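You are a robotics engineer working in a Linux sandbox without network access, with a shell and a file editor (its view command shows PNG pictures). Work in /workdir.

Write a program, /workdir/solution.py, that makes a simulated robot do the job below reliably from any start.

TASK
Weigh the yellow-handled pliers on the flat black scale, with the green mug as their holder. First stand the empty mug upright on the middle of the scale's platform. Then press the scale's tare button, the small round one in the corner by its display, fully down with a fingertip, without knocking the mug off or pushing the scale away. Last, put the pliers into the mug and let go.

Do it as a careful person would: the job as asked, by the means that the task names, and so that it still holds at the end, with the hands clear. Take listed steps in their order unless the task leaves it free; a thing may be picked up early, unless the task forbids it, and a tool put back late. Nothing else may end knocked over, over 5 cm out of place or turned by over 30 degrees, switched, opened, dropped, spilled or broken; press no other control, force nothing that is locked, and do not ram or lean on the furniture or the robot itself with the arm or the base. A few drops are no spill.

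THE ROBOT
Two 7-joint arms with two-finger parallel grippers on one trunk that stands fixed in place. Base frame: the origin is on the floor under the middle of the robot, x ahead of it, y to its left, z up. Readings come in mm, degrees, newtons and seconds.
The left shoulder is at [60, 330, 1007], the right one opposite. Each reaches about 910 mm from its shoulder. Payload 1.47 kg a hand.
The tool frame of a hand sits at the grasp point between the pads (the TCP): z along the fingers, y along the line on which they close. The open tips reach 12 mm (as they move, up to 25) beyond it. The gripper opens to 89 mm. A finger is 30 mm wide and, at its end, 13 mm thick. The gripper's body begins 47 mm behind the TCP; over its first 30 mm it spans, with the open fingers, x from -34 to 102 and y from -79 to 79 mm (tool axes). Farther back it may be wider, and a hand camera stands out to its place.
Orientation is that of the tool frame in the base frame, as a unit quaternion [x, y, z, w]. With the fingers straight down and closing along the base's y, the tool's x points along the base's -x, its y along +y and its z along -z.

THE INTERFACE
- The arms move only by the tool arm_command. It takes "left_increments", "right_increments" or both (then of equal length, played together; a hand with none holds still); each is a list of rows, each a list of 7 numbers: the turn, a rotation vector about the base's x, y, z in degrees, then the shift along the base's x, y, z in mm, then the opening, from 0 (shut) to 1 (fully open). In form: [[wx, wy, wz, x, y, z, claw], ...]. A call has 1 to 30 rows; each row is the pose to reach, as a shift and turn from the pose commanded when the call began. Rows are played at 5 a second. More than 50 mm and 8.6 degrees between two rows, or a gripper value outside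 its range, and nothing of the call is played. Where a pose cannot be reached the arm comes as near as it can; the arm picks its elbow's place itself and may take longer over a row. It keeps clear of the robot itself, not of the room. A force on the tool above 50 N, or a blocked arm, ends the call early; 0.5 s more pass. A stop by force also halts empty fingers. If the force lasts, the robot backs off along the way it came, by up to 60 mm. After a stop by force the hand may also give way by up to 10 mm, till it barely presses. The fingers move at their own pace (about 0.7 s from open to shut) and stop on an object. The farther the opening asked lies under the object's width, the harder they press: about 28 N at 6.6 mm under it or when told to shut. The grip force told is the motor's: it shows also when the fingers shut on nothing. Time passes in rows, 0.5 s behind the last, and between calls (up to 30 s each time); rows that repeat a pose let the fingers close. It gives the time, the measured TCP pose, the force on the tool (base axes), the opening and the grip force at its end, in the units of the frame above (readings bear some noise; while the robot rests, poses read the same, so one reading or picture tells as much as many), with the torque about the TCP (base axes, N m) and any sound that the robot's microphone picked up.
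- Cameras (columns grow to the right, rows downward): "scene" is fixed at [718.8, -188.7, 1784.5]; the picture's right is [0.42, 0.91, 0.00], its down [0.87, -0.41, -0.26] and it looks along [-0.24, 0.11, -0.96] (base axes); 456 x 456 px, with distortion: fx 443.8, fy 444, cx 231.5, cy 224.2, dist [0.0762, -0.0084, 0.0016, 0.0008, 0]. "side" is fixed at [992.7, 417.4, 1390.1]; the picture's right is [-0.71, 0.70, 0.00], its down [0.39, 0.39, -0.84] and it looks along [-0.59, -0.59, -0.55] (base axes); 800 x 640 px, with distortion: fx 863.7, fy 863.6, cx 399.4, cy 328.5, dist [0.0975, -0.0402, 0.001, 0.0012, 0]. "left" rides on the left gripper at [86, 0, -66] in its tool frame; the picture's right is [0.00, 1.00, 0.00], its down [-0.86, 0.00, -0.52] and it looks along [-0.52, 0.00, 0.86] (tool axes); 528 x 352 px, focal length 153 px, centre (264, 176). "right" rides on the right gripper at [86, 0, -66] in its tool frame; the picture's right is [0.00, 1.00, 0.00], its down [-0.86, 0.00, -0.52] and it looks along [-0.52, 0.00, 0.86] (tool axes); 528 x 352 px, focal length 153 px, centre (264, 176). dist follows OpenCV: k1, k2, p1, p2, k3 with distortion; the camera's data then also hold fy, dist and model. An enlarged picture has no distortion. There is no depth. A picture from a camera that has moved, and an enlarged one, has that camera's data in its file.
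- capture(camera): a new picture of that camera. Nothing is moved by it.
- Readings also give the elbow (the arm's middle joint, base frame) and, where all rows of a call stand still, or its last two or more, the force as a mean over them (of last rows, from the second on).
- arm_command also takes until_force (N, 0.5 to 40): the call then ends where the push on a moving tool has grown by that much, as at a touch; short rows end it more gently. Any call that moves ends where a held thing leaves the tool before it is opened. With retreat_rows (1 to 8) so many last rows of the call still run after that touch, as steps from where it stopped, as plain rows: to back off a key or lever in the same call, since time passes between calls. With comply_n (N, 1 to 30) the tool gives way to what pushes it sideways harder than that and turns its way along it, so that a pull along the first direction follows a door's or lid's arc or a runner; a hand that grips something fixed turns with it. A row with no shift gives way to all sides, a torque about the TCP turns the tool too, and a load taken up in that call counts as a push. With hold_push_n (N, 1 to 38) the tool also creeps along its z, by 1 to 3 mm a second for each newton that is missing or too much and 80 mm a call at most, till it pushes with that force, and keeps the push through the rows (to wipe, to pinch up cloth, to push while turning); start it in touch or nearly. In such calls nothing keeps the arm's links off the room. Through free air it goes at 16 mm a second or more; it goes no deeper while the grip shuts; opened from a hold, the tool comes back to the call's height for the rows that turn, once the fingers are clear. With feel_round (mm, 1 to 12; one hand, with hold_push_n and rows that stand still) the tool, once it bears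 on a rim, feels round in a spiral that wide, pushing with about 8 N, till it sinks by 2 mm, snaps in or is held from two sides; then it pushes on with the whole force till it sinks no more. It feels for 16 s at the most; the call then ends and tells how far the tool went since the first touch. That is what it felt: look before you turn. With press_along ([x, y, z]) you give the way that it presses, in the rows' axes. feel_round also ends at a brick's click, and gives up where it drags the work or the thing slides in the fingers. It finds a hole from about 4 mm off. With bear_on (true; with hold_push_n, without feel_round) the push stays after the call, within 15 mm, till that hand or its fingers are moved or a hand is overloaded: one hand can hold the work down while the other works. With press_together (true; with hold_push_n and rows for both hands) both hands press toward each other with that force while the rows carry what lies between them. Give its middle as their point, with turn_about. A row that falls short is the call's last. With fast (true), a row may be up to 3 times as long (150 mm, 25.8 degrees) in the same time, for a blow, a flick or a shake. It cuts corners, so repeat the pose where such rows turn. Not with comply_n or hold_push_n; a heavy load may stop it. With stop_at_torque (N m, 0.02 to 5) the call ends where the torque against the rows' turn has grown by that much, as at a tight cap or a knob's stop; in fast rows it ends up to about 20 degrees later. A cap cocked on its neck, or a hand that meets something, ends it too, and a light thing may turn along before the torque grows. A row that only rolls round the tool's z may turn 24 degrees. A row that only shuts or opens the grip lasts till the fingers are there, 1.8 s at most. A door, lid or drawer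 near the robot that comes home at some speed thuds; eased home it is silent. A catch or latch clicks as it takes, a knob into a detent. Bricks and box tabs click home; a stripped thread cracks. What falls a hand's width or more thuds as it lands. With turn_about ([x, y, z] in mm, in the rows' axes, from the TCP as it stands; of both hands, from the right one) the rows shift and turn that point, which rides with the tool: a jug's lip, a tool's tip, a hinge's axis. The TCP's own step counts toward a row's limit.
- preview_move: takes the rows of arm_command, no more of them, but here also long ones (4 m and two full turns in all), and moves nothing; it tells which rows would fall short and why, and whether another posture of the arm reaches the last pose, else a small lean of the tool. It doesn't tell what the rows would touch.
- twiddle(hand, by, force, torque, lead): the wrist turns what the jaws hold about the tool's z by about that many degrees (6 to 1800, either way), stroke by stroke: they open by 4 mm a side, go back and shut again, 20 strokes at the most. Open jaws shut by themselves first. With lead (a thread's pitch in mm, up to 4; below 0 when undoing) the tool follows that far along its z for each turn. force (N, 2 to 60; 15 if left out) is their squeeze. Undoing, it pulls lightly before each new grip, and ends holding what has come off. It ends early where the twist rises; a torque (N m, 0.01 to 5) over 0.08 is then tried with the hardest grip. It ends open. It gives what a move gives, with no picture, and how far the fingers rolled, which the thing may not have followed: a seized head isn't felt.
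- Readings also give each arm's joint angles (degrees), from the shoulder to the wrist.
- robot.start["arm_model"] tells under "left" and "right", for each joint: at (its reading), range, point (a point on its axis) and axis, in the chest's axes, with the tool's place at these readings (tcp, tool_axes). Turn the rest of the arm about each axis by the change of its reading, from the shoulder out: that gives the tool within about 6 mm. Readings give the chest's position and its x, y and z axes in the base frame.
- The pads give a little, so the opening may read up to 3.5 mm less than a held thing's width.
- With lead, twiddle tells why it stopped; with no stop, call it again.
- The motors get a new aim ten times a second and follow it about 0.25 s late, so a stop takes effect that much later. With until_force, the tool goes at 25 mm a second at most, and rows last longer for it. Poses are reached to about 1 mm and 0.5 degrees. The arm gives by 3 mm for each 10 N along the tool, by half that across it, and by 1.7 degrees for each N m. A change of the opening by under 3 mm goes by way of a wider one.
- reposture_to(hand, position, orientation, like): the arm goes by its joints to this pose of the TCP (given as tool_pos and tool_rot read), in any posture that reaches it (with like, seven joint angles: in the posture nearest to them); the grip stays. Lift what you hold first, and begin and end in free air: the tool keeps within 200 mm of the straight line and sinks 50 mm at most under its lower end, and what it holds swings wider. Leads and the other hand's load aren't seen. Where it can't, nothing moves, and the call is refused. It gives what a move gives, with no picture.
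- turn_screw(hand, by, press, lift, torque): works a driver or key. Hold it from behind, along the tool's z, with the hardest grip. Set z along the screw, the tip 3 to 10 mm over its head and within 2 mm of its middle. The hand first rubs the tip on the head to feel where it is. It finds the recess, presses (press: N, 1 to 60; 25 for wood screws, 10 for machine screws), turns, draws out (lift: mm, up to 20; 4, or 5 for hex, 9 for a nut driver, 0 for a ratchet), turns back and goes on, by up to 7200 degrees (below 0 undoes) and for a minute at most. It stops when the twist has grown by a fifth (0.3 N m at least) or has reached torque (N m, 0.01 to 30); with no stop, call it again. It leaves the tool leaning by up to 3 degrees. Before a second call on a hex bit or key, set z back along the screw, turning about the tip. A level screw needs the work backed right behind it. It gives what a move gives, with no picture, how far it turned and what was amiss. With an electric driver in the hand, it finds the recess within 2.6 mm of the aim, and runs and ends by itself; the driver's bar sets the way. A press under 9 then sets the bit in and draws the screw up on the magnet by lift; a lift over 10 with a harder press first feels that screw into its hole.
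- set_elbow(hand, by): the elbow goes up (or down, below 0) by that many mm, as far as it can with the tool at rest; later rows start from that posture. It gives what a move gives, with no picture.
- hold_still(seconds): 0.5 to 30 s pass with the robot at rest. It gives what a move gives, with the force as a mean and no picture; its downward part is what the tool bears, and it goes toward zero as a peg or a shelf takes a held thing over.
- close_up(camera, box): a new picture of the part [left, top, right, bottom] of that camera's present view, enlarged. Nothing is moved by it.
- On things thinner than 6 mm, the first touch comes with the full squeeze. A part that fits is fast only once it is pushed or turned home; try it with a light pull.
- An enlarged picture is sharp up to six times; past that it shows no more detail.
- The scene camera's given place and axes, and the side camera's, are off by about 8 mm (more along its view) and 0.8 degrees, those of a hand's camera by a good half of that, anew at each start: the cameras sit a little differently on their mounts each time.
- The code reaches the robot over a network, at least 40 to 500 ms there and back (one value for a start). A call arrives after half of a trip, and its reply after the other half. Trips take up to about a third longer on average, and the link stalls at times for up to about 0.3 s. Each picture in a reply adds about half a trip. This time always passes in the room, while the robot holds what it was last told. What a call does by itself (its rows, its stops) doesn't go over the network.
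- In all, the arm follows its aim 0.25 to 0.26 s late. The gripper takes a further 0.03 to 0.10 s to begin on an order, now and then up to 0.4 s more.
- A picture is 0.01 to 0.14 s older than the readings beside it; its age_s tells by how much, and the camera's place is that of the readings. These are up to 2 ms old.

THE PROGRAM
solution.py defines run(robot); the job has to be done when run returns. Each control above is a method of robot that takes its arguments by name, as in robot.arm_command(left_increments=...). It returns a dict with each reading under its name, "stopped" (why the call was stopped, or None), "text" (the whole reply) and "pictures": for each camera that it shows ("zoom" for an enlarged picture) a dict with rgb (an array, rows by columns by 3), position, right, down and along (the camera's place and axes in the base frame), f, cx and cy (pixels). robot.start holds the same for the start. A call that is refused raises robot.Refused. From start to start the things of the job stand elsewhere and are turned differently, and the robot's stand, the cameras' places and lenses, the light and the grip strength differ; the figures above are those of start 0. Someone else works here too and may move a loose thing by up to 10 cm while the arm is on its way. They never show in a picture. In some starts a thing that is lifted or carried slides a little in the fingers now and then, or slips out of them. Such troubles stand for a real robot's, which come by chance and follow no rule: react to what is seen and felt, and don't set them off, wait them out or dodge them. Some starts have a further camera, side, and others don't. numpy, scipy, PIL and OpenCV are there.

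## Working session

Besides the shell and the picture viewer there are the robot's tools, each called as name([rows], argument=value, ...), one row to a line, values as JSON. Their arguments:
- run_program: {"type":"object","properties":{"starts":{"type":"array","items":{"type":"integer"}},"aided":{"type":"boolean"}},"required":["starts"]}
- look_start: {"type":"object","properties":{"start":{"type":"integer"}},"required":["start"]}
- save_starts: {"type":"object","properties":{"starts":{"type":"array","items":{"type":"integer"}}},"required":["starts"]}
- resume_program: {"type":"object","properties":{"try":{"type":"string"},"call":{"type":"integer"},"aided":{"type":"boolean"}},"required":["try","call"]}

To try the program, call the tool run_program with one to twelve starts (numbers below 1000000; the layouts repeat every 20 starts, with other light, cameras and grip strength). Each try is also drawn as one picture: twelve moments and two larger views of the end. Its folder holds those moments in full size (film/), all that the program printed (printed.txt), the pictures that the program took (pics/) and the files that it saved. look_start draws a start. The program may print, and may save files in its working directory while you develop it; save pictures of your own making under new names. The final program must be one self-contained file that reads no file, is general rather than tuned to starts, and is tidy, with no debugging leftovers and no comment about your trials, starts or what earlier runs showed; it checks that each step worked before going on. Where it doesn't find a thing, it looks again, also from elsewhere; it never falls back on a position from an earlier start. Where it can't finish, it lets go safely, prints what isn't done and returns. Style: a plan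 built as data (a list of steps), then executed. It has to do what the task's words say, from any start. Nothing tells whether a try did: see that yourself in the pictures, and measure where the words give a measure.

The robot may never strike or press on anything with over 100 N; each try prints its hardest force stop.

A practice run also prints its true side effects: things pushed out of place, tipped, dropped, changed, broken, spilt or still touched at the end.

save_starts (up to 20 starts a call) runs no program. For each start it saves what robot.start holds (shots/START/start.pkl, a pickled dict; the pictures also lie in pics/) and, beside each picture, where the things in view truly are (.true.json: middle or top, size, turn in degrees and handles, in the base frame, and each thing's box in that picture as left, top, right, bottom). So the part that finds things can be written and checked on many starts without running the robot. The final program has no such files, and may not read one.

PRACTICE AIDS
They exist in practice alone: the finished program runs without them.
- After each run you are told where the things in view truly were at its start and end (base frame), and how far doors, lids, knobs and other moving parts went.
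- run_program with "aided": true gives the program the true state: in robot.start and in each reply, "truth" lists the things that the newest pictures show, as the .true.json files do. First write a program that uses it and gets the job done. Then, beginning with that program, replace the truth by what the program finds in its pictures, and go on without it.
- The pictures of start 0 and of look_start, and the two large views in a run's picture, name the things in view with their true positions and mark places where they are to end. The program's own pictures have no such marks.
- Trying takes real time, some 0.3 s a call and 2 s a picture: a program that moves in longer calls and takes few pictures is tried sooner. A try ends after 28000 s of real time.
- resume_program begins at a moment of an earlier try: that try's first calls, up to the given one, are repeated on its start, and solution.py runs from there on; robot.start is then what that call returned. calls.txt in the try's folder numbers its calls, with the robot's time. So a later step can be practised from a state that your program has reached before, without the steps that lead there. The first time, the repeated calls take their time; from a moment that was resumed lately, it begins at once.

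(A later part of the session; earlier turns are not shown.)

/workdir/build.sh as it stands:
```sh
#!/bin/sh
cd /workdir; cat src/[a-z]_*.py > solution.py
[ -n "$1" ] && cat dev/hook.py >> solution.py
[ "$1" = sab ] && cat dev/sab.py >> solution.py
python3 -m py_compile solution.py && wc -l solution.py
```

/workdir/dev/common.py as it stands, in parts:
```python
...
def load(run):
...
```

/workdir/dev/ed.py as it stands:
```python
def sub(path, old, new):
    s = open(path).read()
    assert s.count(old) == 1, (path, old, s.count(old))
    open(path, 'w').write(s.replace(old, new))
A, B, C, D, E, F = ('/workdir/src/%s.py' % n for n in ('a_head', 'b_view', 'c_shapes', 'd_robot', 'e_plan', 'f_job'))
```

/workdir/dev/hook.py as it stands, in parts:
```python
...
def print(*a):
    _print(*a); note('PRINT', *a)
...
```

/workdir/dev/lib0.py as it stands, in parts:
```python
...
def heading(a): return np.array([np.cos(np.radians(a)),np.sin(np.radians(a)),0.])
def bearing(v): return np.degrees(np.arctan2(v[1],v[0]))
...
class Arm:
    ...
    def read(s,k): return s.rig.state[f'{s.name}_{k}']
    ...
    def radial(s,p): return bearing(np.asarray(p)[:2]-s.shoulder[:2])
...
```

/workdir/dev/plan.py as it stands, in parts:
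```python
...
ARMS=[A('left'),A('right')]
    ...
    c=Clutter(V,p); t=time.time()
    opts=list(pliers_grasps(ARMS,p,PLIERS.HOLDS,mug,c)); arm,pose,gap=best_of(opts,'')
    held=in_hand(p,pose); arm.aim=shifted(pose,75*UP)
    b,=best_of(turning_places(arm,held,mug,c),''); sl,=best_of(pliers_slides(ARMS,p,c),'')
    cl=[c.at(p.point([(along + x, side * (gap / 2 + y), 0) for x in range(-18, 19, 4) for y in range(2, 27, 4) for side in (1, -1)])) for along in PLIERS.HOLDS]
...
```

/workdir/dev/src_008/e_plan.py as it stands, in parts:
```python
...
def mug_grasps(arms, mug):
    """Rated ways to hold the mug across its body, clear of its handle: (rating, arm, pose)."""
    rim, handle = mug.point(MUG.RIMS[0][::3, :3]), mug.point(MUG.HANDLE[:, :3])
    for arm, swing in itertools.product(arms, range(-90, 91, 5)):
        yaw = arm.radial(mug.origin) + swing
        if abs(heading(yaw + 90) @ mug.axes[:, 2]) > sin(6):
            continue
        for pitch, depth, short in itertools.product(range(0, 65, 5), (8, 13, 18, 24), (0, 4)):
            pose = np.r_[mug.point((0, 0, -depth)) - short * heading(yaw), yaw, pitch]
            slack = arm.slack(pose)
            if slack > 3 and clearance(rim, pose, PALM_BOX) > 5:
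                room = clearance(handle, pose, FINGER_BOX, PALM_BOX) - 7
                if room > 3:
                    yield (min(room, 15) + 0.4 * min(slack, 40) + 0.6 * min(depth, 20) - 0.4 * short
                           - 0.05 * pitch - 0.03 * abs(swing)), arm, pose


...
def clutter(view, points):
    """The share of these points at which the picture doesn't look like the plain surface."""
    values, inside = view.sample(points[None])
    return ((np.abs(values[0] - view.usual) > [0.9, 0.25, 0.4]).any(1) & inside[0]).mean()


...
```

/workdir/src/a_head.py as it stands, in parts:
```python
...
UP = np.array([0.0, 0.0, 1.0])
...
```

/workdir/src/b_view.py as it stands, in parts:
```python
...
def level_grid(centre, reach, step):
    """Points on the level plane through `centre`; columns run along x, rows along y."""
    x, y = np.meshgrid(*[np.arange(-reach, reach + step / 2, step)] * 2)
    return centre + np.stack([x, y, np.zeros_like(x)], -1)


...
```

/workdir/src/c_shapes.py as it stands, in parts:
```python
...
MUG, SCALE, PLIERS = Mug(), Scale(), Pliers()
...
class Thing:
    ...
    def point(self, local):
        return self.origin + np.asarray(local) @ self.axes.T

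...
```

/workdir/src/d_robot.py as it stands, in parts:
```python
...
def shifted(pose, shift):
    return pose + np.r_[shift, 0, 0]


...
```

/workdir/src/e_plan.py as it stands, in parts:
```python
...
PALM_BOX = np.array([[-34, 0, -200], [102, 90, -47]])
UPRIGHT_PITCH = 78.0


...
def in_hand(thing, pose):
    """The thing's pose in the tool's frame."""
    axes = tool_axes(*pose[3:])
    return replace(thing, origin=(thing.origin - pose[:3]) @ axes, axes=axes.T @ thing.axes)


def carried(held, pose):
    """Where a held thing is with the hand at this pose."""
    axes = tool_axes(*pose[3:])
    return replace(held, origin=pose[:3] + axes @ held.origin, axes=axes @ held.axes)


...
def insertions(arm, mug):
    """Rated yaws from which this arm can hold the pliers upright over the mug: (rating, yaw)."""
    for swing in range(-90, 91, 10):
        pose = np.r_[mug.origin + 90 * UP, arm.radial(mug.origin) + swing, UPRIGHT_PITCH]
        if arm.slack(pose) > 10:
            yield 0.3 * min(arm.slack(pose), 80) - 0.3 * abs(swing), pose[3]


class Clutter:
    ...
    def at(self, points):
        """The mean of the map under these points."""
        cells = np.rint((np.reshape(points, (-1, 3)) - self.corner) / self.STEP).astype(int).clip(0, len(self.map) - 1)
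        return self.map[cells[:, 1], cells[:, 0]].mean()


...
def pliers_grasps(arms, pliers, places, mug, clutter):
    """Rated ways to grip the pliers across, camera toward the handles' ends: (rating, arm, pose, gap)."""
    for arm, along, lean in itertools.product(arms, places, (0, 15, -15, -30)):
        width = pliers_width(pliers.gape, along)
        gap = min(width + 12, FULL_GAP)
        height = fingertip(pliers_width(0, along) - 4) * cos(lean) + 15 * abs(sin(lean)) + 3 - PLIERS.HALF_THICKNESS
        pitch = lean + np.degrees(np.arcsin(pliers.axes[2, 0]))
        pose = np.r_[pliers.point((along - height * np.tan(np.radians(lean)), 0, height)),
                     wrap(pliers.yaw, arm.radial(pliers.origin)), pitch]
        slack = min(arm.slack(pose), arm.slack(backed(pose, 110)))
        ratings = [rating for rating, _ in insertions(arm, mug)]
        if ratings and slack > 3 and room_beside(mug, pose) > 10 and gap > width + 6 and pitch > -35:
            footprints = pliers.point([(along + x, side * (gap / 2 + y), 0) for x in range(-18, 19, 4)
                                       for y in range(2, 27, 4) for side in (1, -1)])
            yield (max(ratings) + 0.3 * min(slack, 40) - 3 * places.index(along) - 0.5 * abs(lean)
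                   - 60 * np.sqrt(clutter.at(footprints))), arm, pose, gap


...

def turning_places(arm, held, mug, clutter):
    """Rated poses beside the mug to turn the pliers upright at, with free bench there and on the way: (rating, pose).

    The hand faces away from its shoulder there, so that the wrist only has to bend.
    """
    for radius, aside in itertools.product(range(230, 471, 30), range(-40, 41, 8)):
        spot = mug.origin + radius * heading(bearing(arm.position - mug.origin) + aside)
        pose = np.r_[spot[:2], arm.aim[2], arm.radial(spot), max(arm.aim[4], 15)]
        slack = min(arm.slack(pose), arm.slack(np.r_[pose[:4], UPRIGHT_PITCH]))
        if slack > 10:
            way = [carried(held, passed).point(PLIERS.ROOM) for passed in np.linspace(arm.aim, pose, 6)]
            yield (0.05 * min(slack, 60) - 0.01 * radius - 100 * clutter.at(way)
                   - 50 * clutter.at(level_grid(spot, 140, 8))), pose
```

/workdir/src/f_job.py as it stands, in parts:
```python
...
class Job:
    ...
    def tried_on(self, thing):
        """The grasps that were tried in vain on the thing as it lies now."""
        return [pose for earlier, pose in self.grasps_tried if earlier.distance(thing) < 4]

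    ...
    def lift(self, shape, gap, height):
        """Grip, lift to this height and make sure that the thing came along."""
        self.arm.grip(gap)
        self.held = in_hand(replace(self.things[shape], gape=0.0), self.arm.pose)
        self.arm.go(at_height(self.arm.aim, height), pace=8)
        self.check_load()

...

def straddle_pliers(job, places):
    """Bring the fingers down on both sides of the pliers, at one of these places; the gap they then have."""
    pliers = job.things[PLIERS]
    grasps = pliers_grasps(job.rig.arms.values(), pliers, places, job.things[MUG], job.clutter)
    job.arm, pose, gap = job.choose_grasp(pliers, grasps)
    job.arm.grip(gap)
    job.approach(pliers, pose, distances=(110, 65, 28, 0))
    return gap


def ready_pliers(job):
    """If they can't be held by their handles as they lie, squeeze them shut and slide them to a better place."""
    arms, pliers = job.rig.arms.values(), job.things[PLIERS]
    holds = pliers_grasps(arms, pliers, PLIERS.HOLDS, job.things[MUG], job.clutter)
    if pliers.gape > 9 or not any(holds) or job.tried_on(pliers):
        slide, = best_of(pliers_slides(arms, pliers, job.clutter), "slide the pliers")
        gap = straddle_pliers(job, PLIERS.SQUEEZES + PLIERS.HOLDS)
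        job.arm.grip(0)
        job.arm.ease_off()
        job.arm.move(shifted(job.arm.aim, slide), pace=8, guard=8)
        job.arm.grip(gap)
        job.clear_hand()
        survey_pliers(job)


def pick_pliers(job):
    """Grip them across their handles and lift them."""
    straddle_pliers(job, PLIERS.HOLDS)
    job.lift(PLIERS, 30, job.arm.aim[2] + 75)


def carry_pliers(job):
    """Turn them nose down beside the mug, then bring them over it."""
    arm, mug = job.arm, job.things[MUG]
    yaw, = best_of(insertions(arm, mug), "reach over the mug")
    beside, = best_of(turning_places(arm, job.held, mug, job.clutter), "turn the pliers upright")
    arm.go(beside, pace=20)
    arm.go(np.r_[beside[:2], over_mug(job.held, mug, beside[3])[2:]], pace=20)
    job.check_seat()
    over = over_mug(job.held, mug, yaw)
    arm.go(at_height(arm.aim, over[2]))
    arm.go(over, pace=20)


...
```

```bash
cd /workdir && cp -r src dev/src_024 && python3 - <<'E'
exec(open('/workdir/dev/ed.py').read())
sub(E, '''        ratings = [rating for rating, _ in insertions(arm, mug)]
        if ratings and slack > 3 and''', '''        if slack > 3 and''')
sub(E, '''            yield (max(ratings) + 0.3 * min(slack, 40) - 3 * places.index(along) - 0.5 * abs(lean)
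''', '''            yield (0.3 * min(slack, 40) - 3 * places.index(along) - 0.5 * abs(lean)
''')
s=open(E).read()
i=s.index('def turning_places')
s=s[:i]+'''def turning_places(arm, lifted, held, mug, clutter):
    """Rated poses beside the mug to turn the pliers upright at, with free bench there and on the way: (rating, pose).

    The hand faces away from its shoulder there, so that the wrist only has to bend.
    """
    for radius, aside in itertools.product(range(230, 471, 30), range(-40, 41, 8)):
        spot = mug.origin + radius * heading(bearing(lifted[:3] - mug.origin) + aside)
        pose = np.r_[spot[:2], lifted[2], arm.radial(spot), max(lifted[4], 15)]
        way = np.linspace(lifted, pose, 7)[1:]
        slack = min(map(arm.slack, [*way, np.r_[pose[:4], UPRIGHT_PITCH]]))
        if slack > 6:
            yield (0.05 * min(slack, 60) - 0.01 * radius - 50 * clutter.at(level_grid(spot, 140, 8))
                   - 100 * clutter.at([carried(held, passed).point(PLIERS.ROOM) for passed in way])), pose


def pliers_holds(arms, pliers, mug, clutter):
    """The grasps on the handles that lead on into the mug, rated also by that way: (rating, arm, pose, gap)."""
    for rating, arm, pose, gap in pliers_grasps(arms, pliers, PLIERS.HOLDS, mug, clutter):
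        turnings = turning_places(arm, shifted(pose, PLIERS_LIFT * UP), in_hand(pliers, pose), mug, clutter)
        ratings = [[option[0] for option in options] for options in (turnings, insertions(arm, mug))]
        if all(ratings):
            yield rating + sum(map(max, ratings)), arm, pose, gap
'''
open(E,'w').write(s)
sub(E, "UPRIGHT_PITCH = 78.0\n", "UPRIGHT_PITCH, PLIERS_LIFT = 78.0, 75.0\n")
sub(F, '''def straddle_pliers(job, places):
    """Bring the fingers down on both sides of the pliers, at one of these places; the gap they then have."""
    pliers = job.things[PLIERS]
    grasps = pliers_grasps(job.rig.arms.values(), pliers, places, job.things[MUG], job.clutter)
''', '''def straddle_pliers(job, grasps):
    """Bring the fingers down on both sides of the pliers, for the best of these grasps; the gap they then have."""
    pliers = job.things[PLIERS]
''')
sub(F, '''    arms, pliers = job.rig.arms.values(), job.things[PLIERS]
    holds = pliers_grasps(arms, pliers, PLIERS.HOLDS, job.things[MUG], job.clutter)
    if pliers.gape > 9 or not any(holds) or job.tried_on(pliers):
''', '''    arms, pliers, mug = job.rig.arms.values(), job.things[PLIERS], job.things[MUG]
    if pliers.gape > 9 or job.tried_on(pliers) or not any(pliers_holds(arms, pliers, mug, job.clutter)):
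''')
sub(F, "gap = straddle_pliers(job, PLIERS.SQUEEZES + PLIERS.HOLDS)", "gap = straddle_pliers(job, pliers_grasps(arms, pliers, PLIERS.SQUEEZES + PLIERS.HOLDS, mug, job.clutter))")
sub(F, '''    straddle_pliers(job, PLIERS.HOLDS)
    job.lift(PLIERS, 30, job.arm.aim[2] + 75)''', '''    straddle_pliers(job, pliers_holds(job.rig.arms.values(), job.things[PLIERS], job.things[MUG], job.clutter))
    job.lift(PLIERS, 30, job.arm.aim[2] + PLIERS_LIFT)''')
sub(F, "turning_places(arm, job.held, mug, job.clutter)", "turning_places(arm, arm.aim, job.held, mug, job.clutter)")
s=open('dev/plan.py').read()
s=s.replace("pliers_grasps(ARMS,p,PLIERS.HOLDS,mug,c)","pliers_holds(ARMS,p,mug,c)").replace("turning_places(arm,held,","turning_places(arm,arm.aim,held,")
open('dev/plan.py','w').write(s)
E
python3 dev/plan.py $(cd runs; ls -d 020_* 021_* | head -20) 024_start3013 024_start3033 024_start3015 024_start3018 | sed -E 's/slide [^]]*\].* ([0-9.]+s)/\1/'
```

```text
020_start2000 r along 85 [ 520.9 -344.1  823.2  172.4    0. ] -> [ 721.8 -253.4  898.2    6.6   15. ] 2.1s
020_start2001 r along 85 [ 632.2 -268.2  823.1   28.6    0. ] -> [ 721.1 -203.5  898.1   10.8   15. ] 1.7s
020_start2002 r along 85 [ 626.8 -251.2  823.1    7.8    0. ] -> [ 729.7 -229.8  898.1    8.5   15. ] 1.7s
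020_start2003 r along 85 [ 534.4 -241.2  822.9  145.6    0. ] -> [ 726.  -203.4  897.9   10.8   15. ] 2.8s
020_start2004 r along 85 [ 555.9 -247.7  822.5 -120.2    0. ] -> [ 714.1 -189.4  897.5   12.1   15. ] 2.2s
020_start2005 r along 85 [ 611.4 -303.3  822.1    2.1    0. ] -> [ 763.2 -265.1  897.1    5.3   15. ] 1.5s
020_start2006 r along 85 [ 551.6 -266.7  822.8  -36.6    0. ] -> [ 745.2 -139.8  897.8   15.5   15. ] 2.5s
020_start2007 r along 85 [ 615.  -282.   822.6    4.6    0. ] -> [ 746.6 -141.8  897.6   15.3   15. ] 1.9s
020_start2008 r along 85 [ 555.5 -297.8  823.4 -120.4    0. ] -> [ 762.1 -220.5  898.4    8.9   15. ] 2.0s
020_start2009 r along 85 [ 604.6 -269.4  821.5   -0.1    0. ] -> [ 739.9 -145.7  896.5   15.2   15. ] 1.5s
020_start2010 r along 85 [ 487.1 -257.   823.2  173.1    0. ] -> [ 733.2 -198.4  898.2   11.1   15. ] 3.4s
020_start2011 r along 85 [ 655.4 -297.8  822.9  -86.9    0. ] -> [ 734.6 -194.2  897.9   11.4   15. ] 2.0s
021_start2012 r along 85 [ 614.6 -255.6  822.3    9.7    0. ] -> [ 751.6 -191.3  897.3   11.3   15. ] 1.5s
021_start2013 l along 85 [ 563.5  148.7  822.8 -151.3    0. ] -> [782.6 330.4 897.8   0.   15. ] 3.0s
021_start2014 r along 85 [ 546.7 -312.6  822.8 -164.5    0. ] -> [ 713.6 -318.3  897.8    1.    15. ] 2.0s
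021_start2015 r along 62 [ 540.2 -304.6  822.6  -20.6    0. ] -> [ 735.8 -199.   897.6   11.    15. ] 2.0s
021_start2016 r along 73 [ 633.8 -366.3  822.3  -13.8    0. ] -> [ 717.4 -258.2  897.3    6.2   15. ] 1.3s
021_start2017 r along 73 [ 541.3 -294.4  823.  -141.1    0. ] -> [ 750.  -226.   898.     8.6   15. ] 1.8sTraceback (most recent call last):
  File "/workdir/dev/plan.py", line 8, in <module>
    L=load(run)
  File "<string>", line 6, in load
FileNotFoundError: [Errno 2] No such file or directory: '/workdir/runs/021_start2018/log.pkl'
```

View /workdir/dev/t.png

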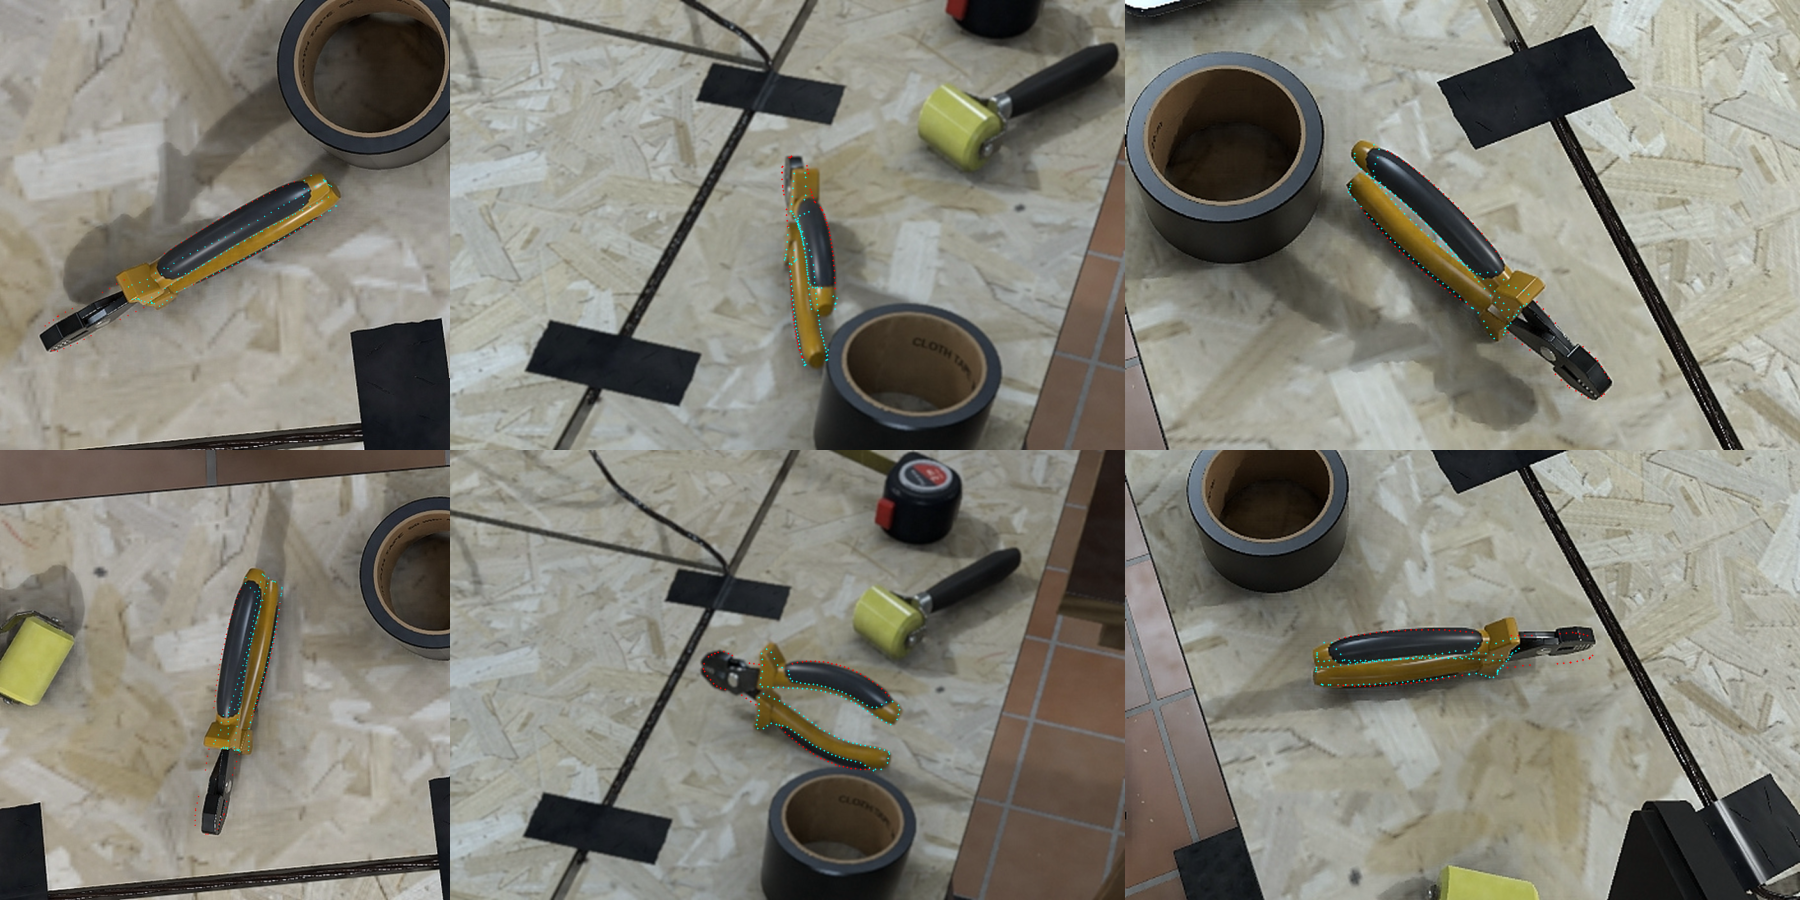

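```bash
cd /workdir && python3 dev/plan.py 024_start3013 024_start3033 024_start3015 024_start3018 021_start2019 021_start2013| sed -E 's/slide [^]]*\].* ([0-9.]+s)/\1/'; for r in 024_start3013 024_start3033; do tail -32 runs/$r/trace.txt | grep -E " l |SEAT" | cut -c1-220; done; python3 - <<'E'
import pickle,glob
s=pickle.load(open(glob.glob('/workdir/shots/*/start.pkl')[0],'rb')); print(s['arm_model']['left']['range'])
E
```

```text
024_start3013 l along 85 [ 562.6  150.2  822.7 -151.     0. ] -> [705.2 236.8 897.7  -8.2  15. ] 3.5s
024_start3033 l along 85 [ 564.1  149.3  822.4 -151.     0. ] -> [783.6 330.4 897.4   0.   15. ] 3.0s
024_start3015 r along 62 [ 539.1 -304.2  821.9  -20.3    0. ] -> [ 735.1 -200.7  896.9   10.8   15. ] 1.8s
024_start3018 r along 85 [ 527.9 -231.1  823.2  185.4    0. ] -> [ 719.2 -206.1  898.2   10.6   15. ] 2.5s
021_start2019 r along 85 [ 582.2 -233.8  823.2  168.4    0. ] -> [ 724.6 -198.9  898.2   11.2   15. ] 2.3s
021_start2013 l along 85 [ 563.5  148.7  822.8 -151.3    0. ] -> [782.6 330.4 897.8   0.   15. ] 3.0s
   731.3 l pick_pliers/straddle_pliers/approach/go [ 591.1  145.6  887.6 -154.1   -0.1] q [  14   22    5  101   -2   56 -133] E [ 213  288 1259] F [0.8, -0.7, -0.2] gap 77.0 0.1  
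   734.4 l pick_pliers/straddle_pliers/approach/go [ 591.4  146.   850.8 -154.1   -0.1] q [  14   24    5  103   -3   51 -132] E [ 225  284 1253] F [0.7, -0.6, -0.8] gap 77.0 0.0  
   737.0 l pick_pliers/straddle_pliers/approach/go [ 591.2  146.2  823.  -154.1   -0.1] q [  14   27    5  105   -3   47 -132] E [ 236  280 1242] F [-0.3, -0.2, 0.0] gap 77.0 0.0  
   739.2 l pick_pliers/lift/grip [ 591.3  146.2  823.3 -154.1   -0.1] q [  14   27    5  104   -3   47 -132] E [ 236  280 1242] F [1.5, -0.7, 0.6] gap 57.9 28.1  
   742.0 l pick_pliers/lift/go [ 591.8  145.8  897.6 -154.1    0.1] q [  13   21    6  100   -3   58 -133] E [ 212  288 1258] F [0.1, 0.5, -1.7] gap 57.9 27.9  
   749.7 l carry_pliers/go [769.7 297.  897.7  -2.5  15.3] q [ 17  42 -21  75  18  50  -9] E [ 290  279 1189] F [0.0, -0.6, -1.4] gap 57.9 28.1  
   752.7 l carry_pliers/go [ 769.4  298.3 1060.8   -2.7   78. ] q [-24  29  36 113  13 -39 -26] E [ 237  377 1241] F [-0.2, -0.2, -2.4] gap 57.9 27.8  
SEAT 182 pliers [765.1 300.5 973.9] yaw -4 tilt 77 gape 1 s 0.63 shift [-2.2 -2.  -1.7] turn [ 0.3 -1.1  0.5]
   755.6 l carry_pliers/go [ 769.9  298.6 1062.    -2.8   78. ] q [-24  29  36 113  13 -38 -26] E [ 236  378 1243] F [-0.1, 0.0, -1.4] gap 57.9 27.6  
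   761.0 l carry_pliers/go [ 356.2  458.9 1062.2  -36.8   78.9] q [-103    7   35  140 -111  -85   32] E [  67  415 1293] F [0.9, -0.6, -1.5] gap 57.9 27.8  
SEAT 184 pliers [354.4 460.8 975.6] yaw -35 tilt 77 gape 1 s 0.53 shift [ 0.2  1.4 -0.1] turn [ 2.  -0.7 -0.5]
   765.7 l lower_pliers/go [ 356.4  460.1 1061.4  -36.9   79.6] q [-103    8   35  140 -111  -85   32] E [  68  421 1289] F [-0.1, 0.1, -1.7] gap 57.9 27.9  
   772.1 l lower_pliers [357.  460.1 940.8 -36.9  79.6] q [-101   32   29  142 -117  -69   14] E [  49  527 1230] F [-0.2, 0.3, -0.7] gap 57.9 28.1 stopped in row 29 (left hand): the force on the tool changed by as much 
   773.5 l lower_pliers/let_go/grip [357.  460.2 940.8 -36.8  79.6] q [-101   32   29  142 -117  -69   14] E [  49  527 1230] F [-0.5, -1.2, 0.2] gap 88.8 0.0  
   775.3 l clear_hand [301.5 502.3 953.3 -36.8  79.6] q [-104   31   23  136 -126  -77   19] E [  27  520 1234] F [0.6, 0.3, 0.6] gap 88.8 0.2  
   776.7 l clear_hand [ 301.6  501.9 1035.1  -36.9   79.6] q [-104   16   25  136 -122  -88   28] E [  48  461 1274] F [-0.1, 0.4, -0.3] gap 88.8 0.0  
   780.9 l clear_hand/swing [ 380.   602.3 1114.5  -45.9   51.7] q [ 24 -32 -72 112  21  80 -94] E [ -51  435 1262] F [-0.4, -0.1, 0.1] gap 88.8 0.1  
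   736.0 l pick_pliers/straddle_pliers/approach/go [ 588.   156.6  886.4 -154.9   -0.2] q [  13   20    5  103   -2   55 -135] E [ 208  289 1263] F [0.2, 1.2, 0.1] gap 77.0 0.1  
   738.9 l pick_pliers/straddle_pliers/approach/go [ 587.5  157.5  849.6 -154.9   -0.2] q [  13   23    5  106   -2   50 -134] E [ 218  285 1253] F [-0.1, -0.1, 0.1] gap 77.0 0.0  
   741.5 l pick_pliers/straddle_pliers/approach/go [ 586.7  155.3  821.8 -154.9   -0.2] q [  13   26    5  107   -3   46 -134] E [ 230  285 1248] F [0.1, -0.2, -0.6] gap 77.0 0.1  
   743.7 l pick_pliers/lift/grip [ 586.7  155.3  822.  -154.9   -0.2] q [  13   26    5  107   -3   46 -134] E [ 230  285 1248] F [-0.5, 1.0, 0.6] gap 58.1 28.0  
   746.6 l pick_pliers/lift/go [ 587.4  155.8  897.3 -154.9   -0.1] q [  12   20    6  102   -2   57 -134] E [ 207  288 1261] F [-1.1, 0.3, -2.7] gap 58.1 28.1  
   755.1 l carry_pliers/go [772.6 297.2 896.8  -2.6  14.9] q [ 17  43 -21  73  18  51  -9] E [ 292  278 1183] F [0.0, 0.1, -0.9] gap 58.1 28.0  
   758.0 l carry_pliers/go [ 772.3  297.8 1061.3   -2.7   77.7] q [-23  29  35 113  14 -38 -26] E [ 238  373 1241] F [-0.8, -0.5, -0.8] gap 58.1 28.1  
SEAT 188 pliers [781.5 295.7 968.6] yaw 24 tilt 87 gape 1 s 0.66 shift [-2.8  1.1 14.3] turn [-0.1  9.1 -1.3]
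   760.9 l carry_pliers/go [ 771.9  297.  1067.6   -2.7   77.6] q [-23  28  35 112  14 -37 -26] E [ 233  373 1239] F [-0.2, 0.0, -2.6] gap 58.1 28.2  
   766.3 l carry_pliers/go [ 362.7  460.8 1066.3  -36.9   68.7] q [-109    1   41  135 -115  -83   42] E [  77  385 1297] F [0.5, -0.1, -2.3] gap 58.1 27.8  
SEAT 190 pliers [357.8 462.7 972.6] yaw -29 tilt 78 gape 1 s 0.51 shift [-0.9 -0.2 -0. ] turn [ 0.3 -0.4 -0.2]
   770.6 l lower_pliers/go [ 361.9  460.8 1067.1  -36.9   68.7] q [-109    1   41  135 -115  -83   42] E [  77  385 1297] F [-0.2, 0.0, -2.4] gap 58.1 27.6  
   776.7 l lower_pliers [362.4 457.7 951.4 -36.9  68.7] q [-109   23   42  141 -121  -63   27] E [  40  483 1260] F [0.1, -0.3, -1.0] gap 57.7 28.1 stopped in row 28 (left hand): the force on the tool changed by as much 
   778.3 l lower_pliers/let_go/grip [362.5 458.7 951.4 -37.   68.8] q [-109   23   42  141 -121  -63   27] E [  42  485 1262] F [-0.4, 0.0, 0.0] gap 88.8 0.0  
   780.1 l clear_hand [310.  499.1 977.7 -36.8  68.7] q [-113   20   36  136 -128  -73   31] E [  33  469 1268] F [-0.7, -0.2, 0.0] gap 88.8 0.1  
   781.3 l clear_hand [ 309.7  498.7 1033.6  -36.9   68.7] q [-114   10   37  134 -125  -82   36] E [  48  425 1288] F [-0.8, -0.1, 0.8] gap 88.8 0.2  
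   785.4 l clear_hand/swing [ 216.7  720.3 1113.4  -32.8   51.7] q [ 17 -48 -79 100   4  90 -89] E [-127  443 1212] F [-0.5, 0.3, 0.8] gap 88.8 0.0  
[[-175.0, 175.0], [-116.0, 118.0], [-175.0, 175.0], [-3.0, 181.0], [-175.0, 175.0], [-95.0, 178.0], [-175.0, 175.0]]
```

View /workdir/runs/024_start3013/film.png

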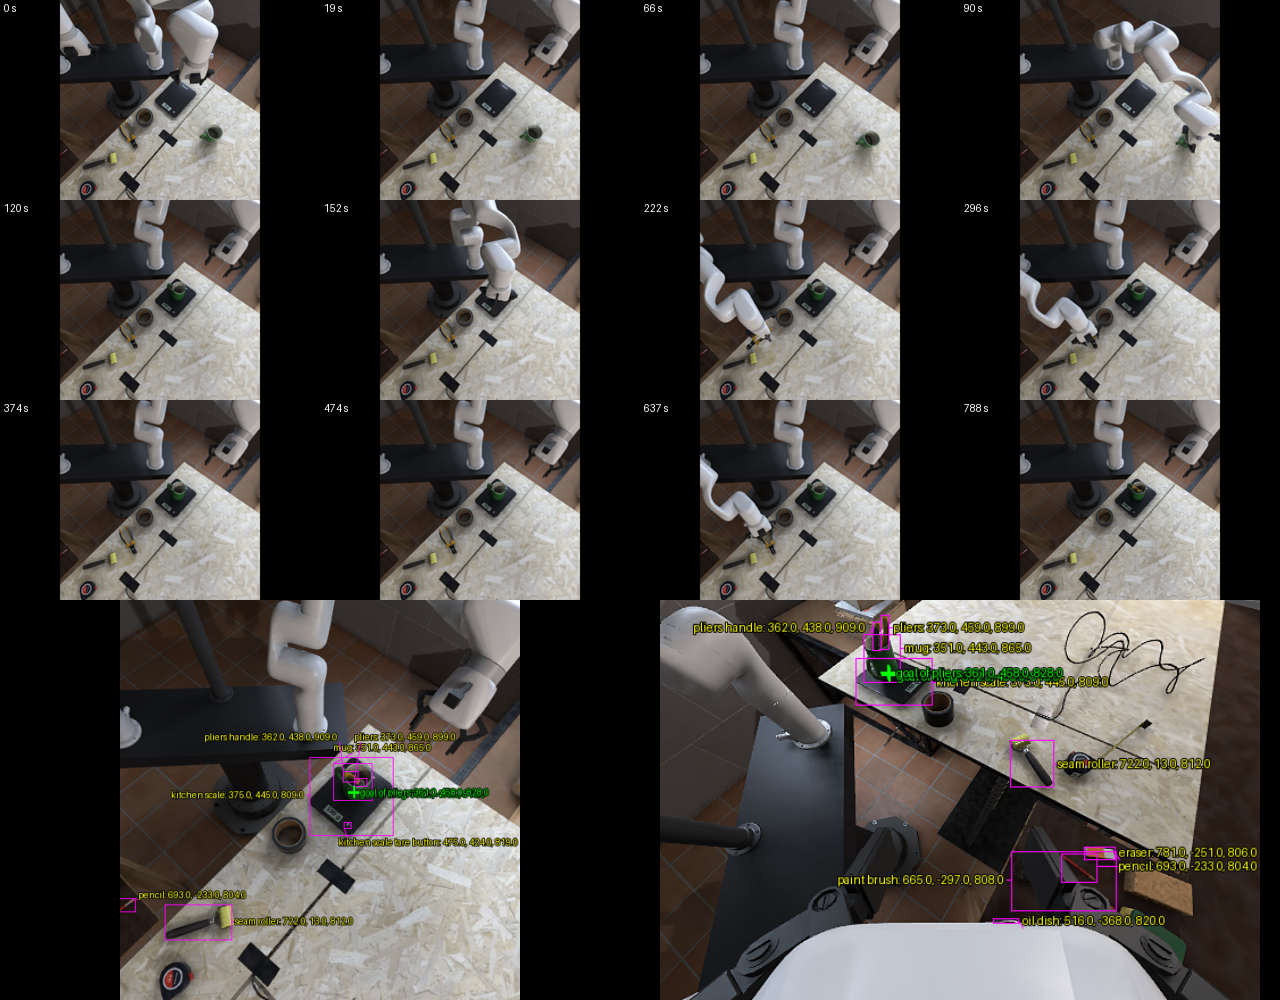

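```bash
cd /workdir && ./build.sh dev && cp -r src dev/src_025
```

```text
1412 solution.py
```

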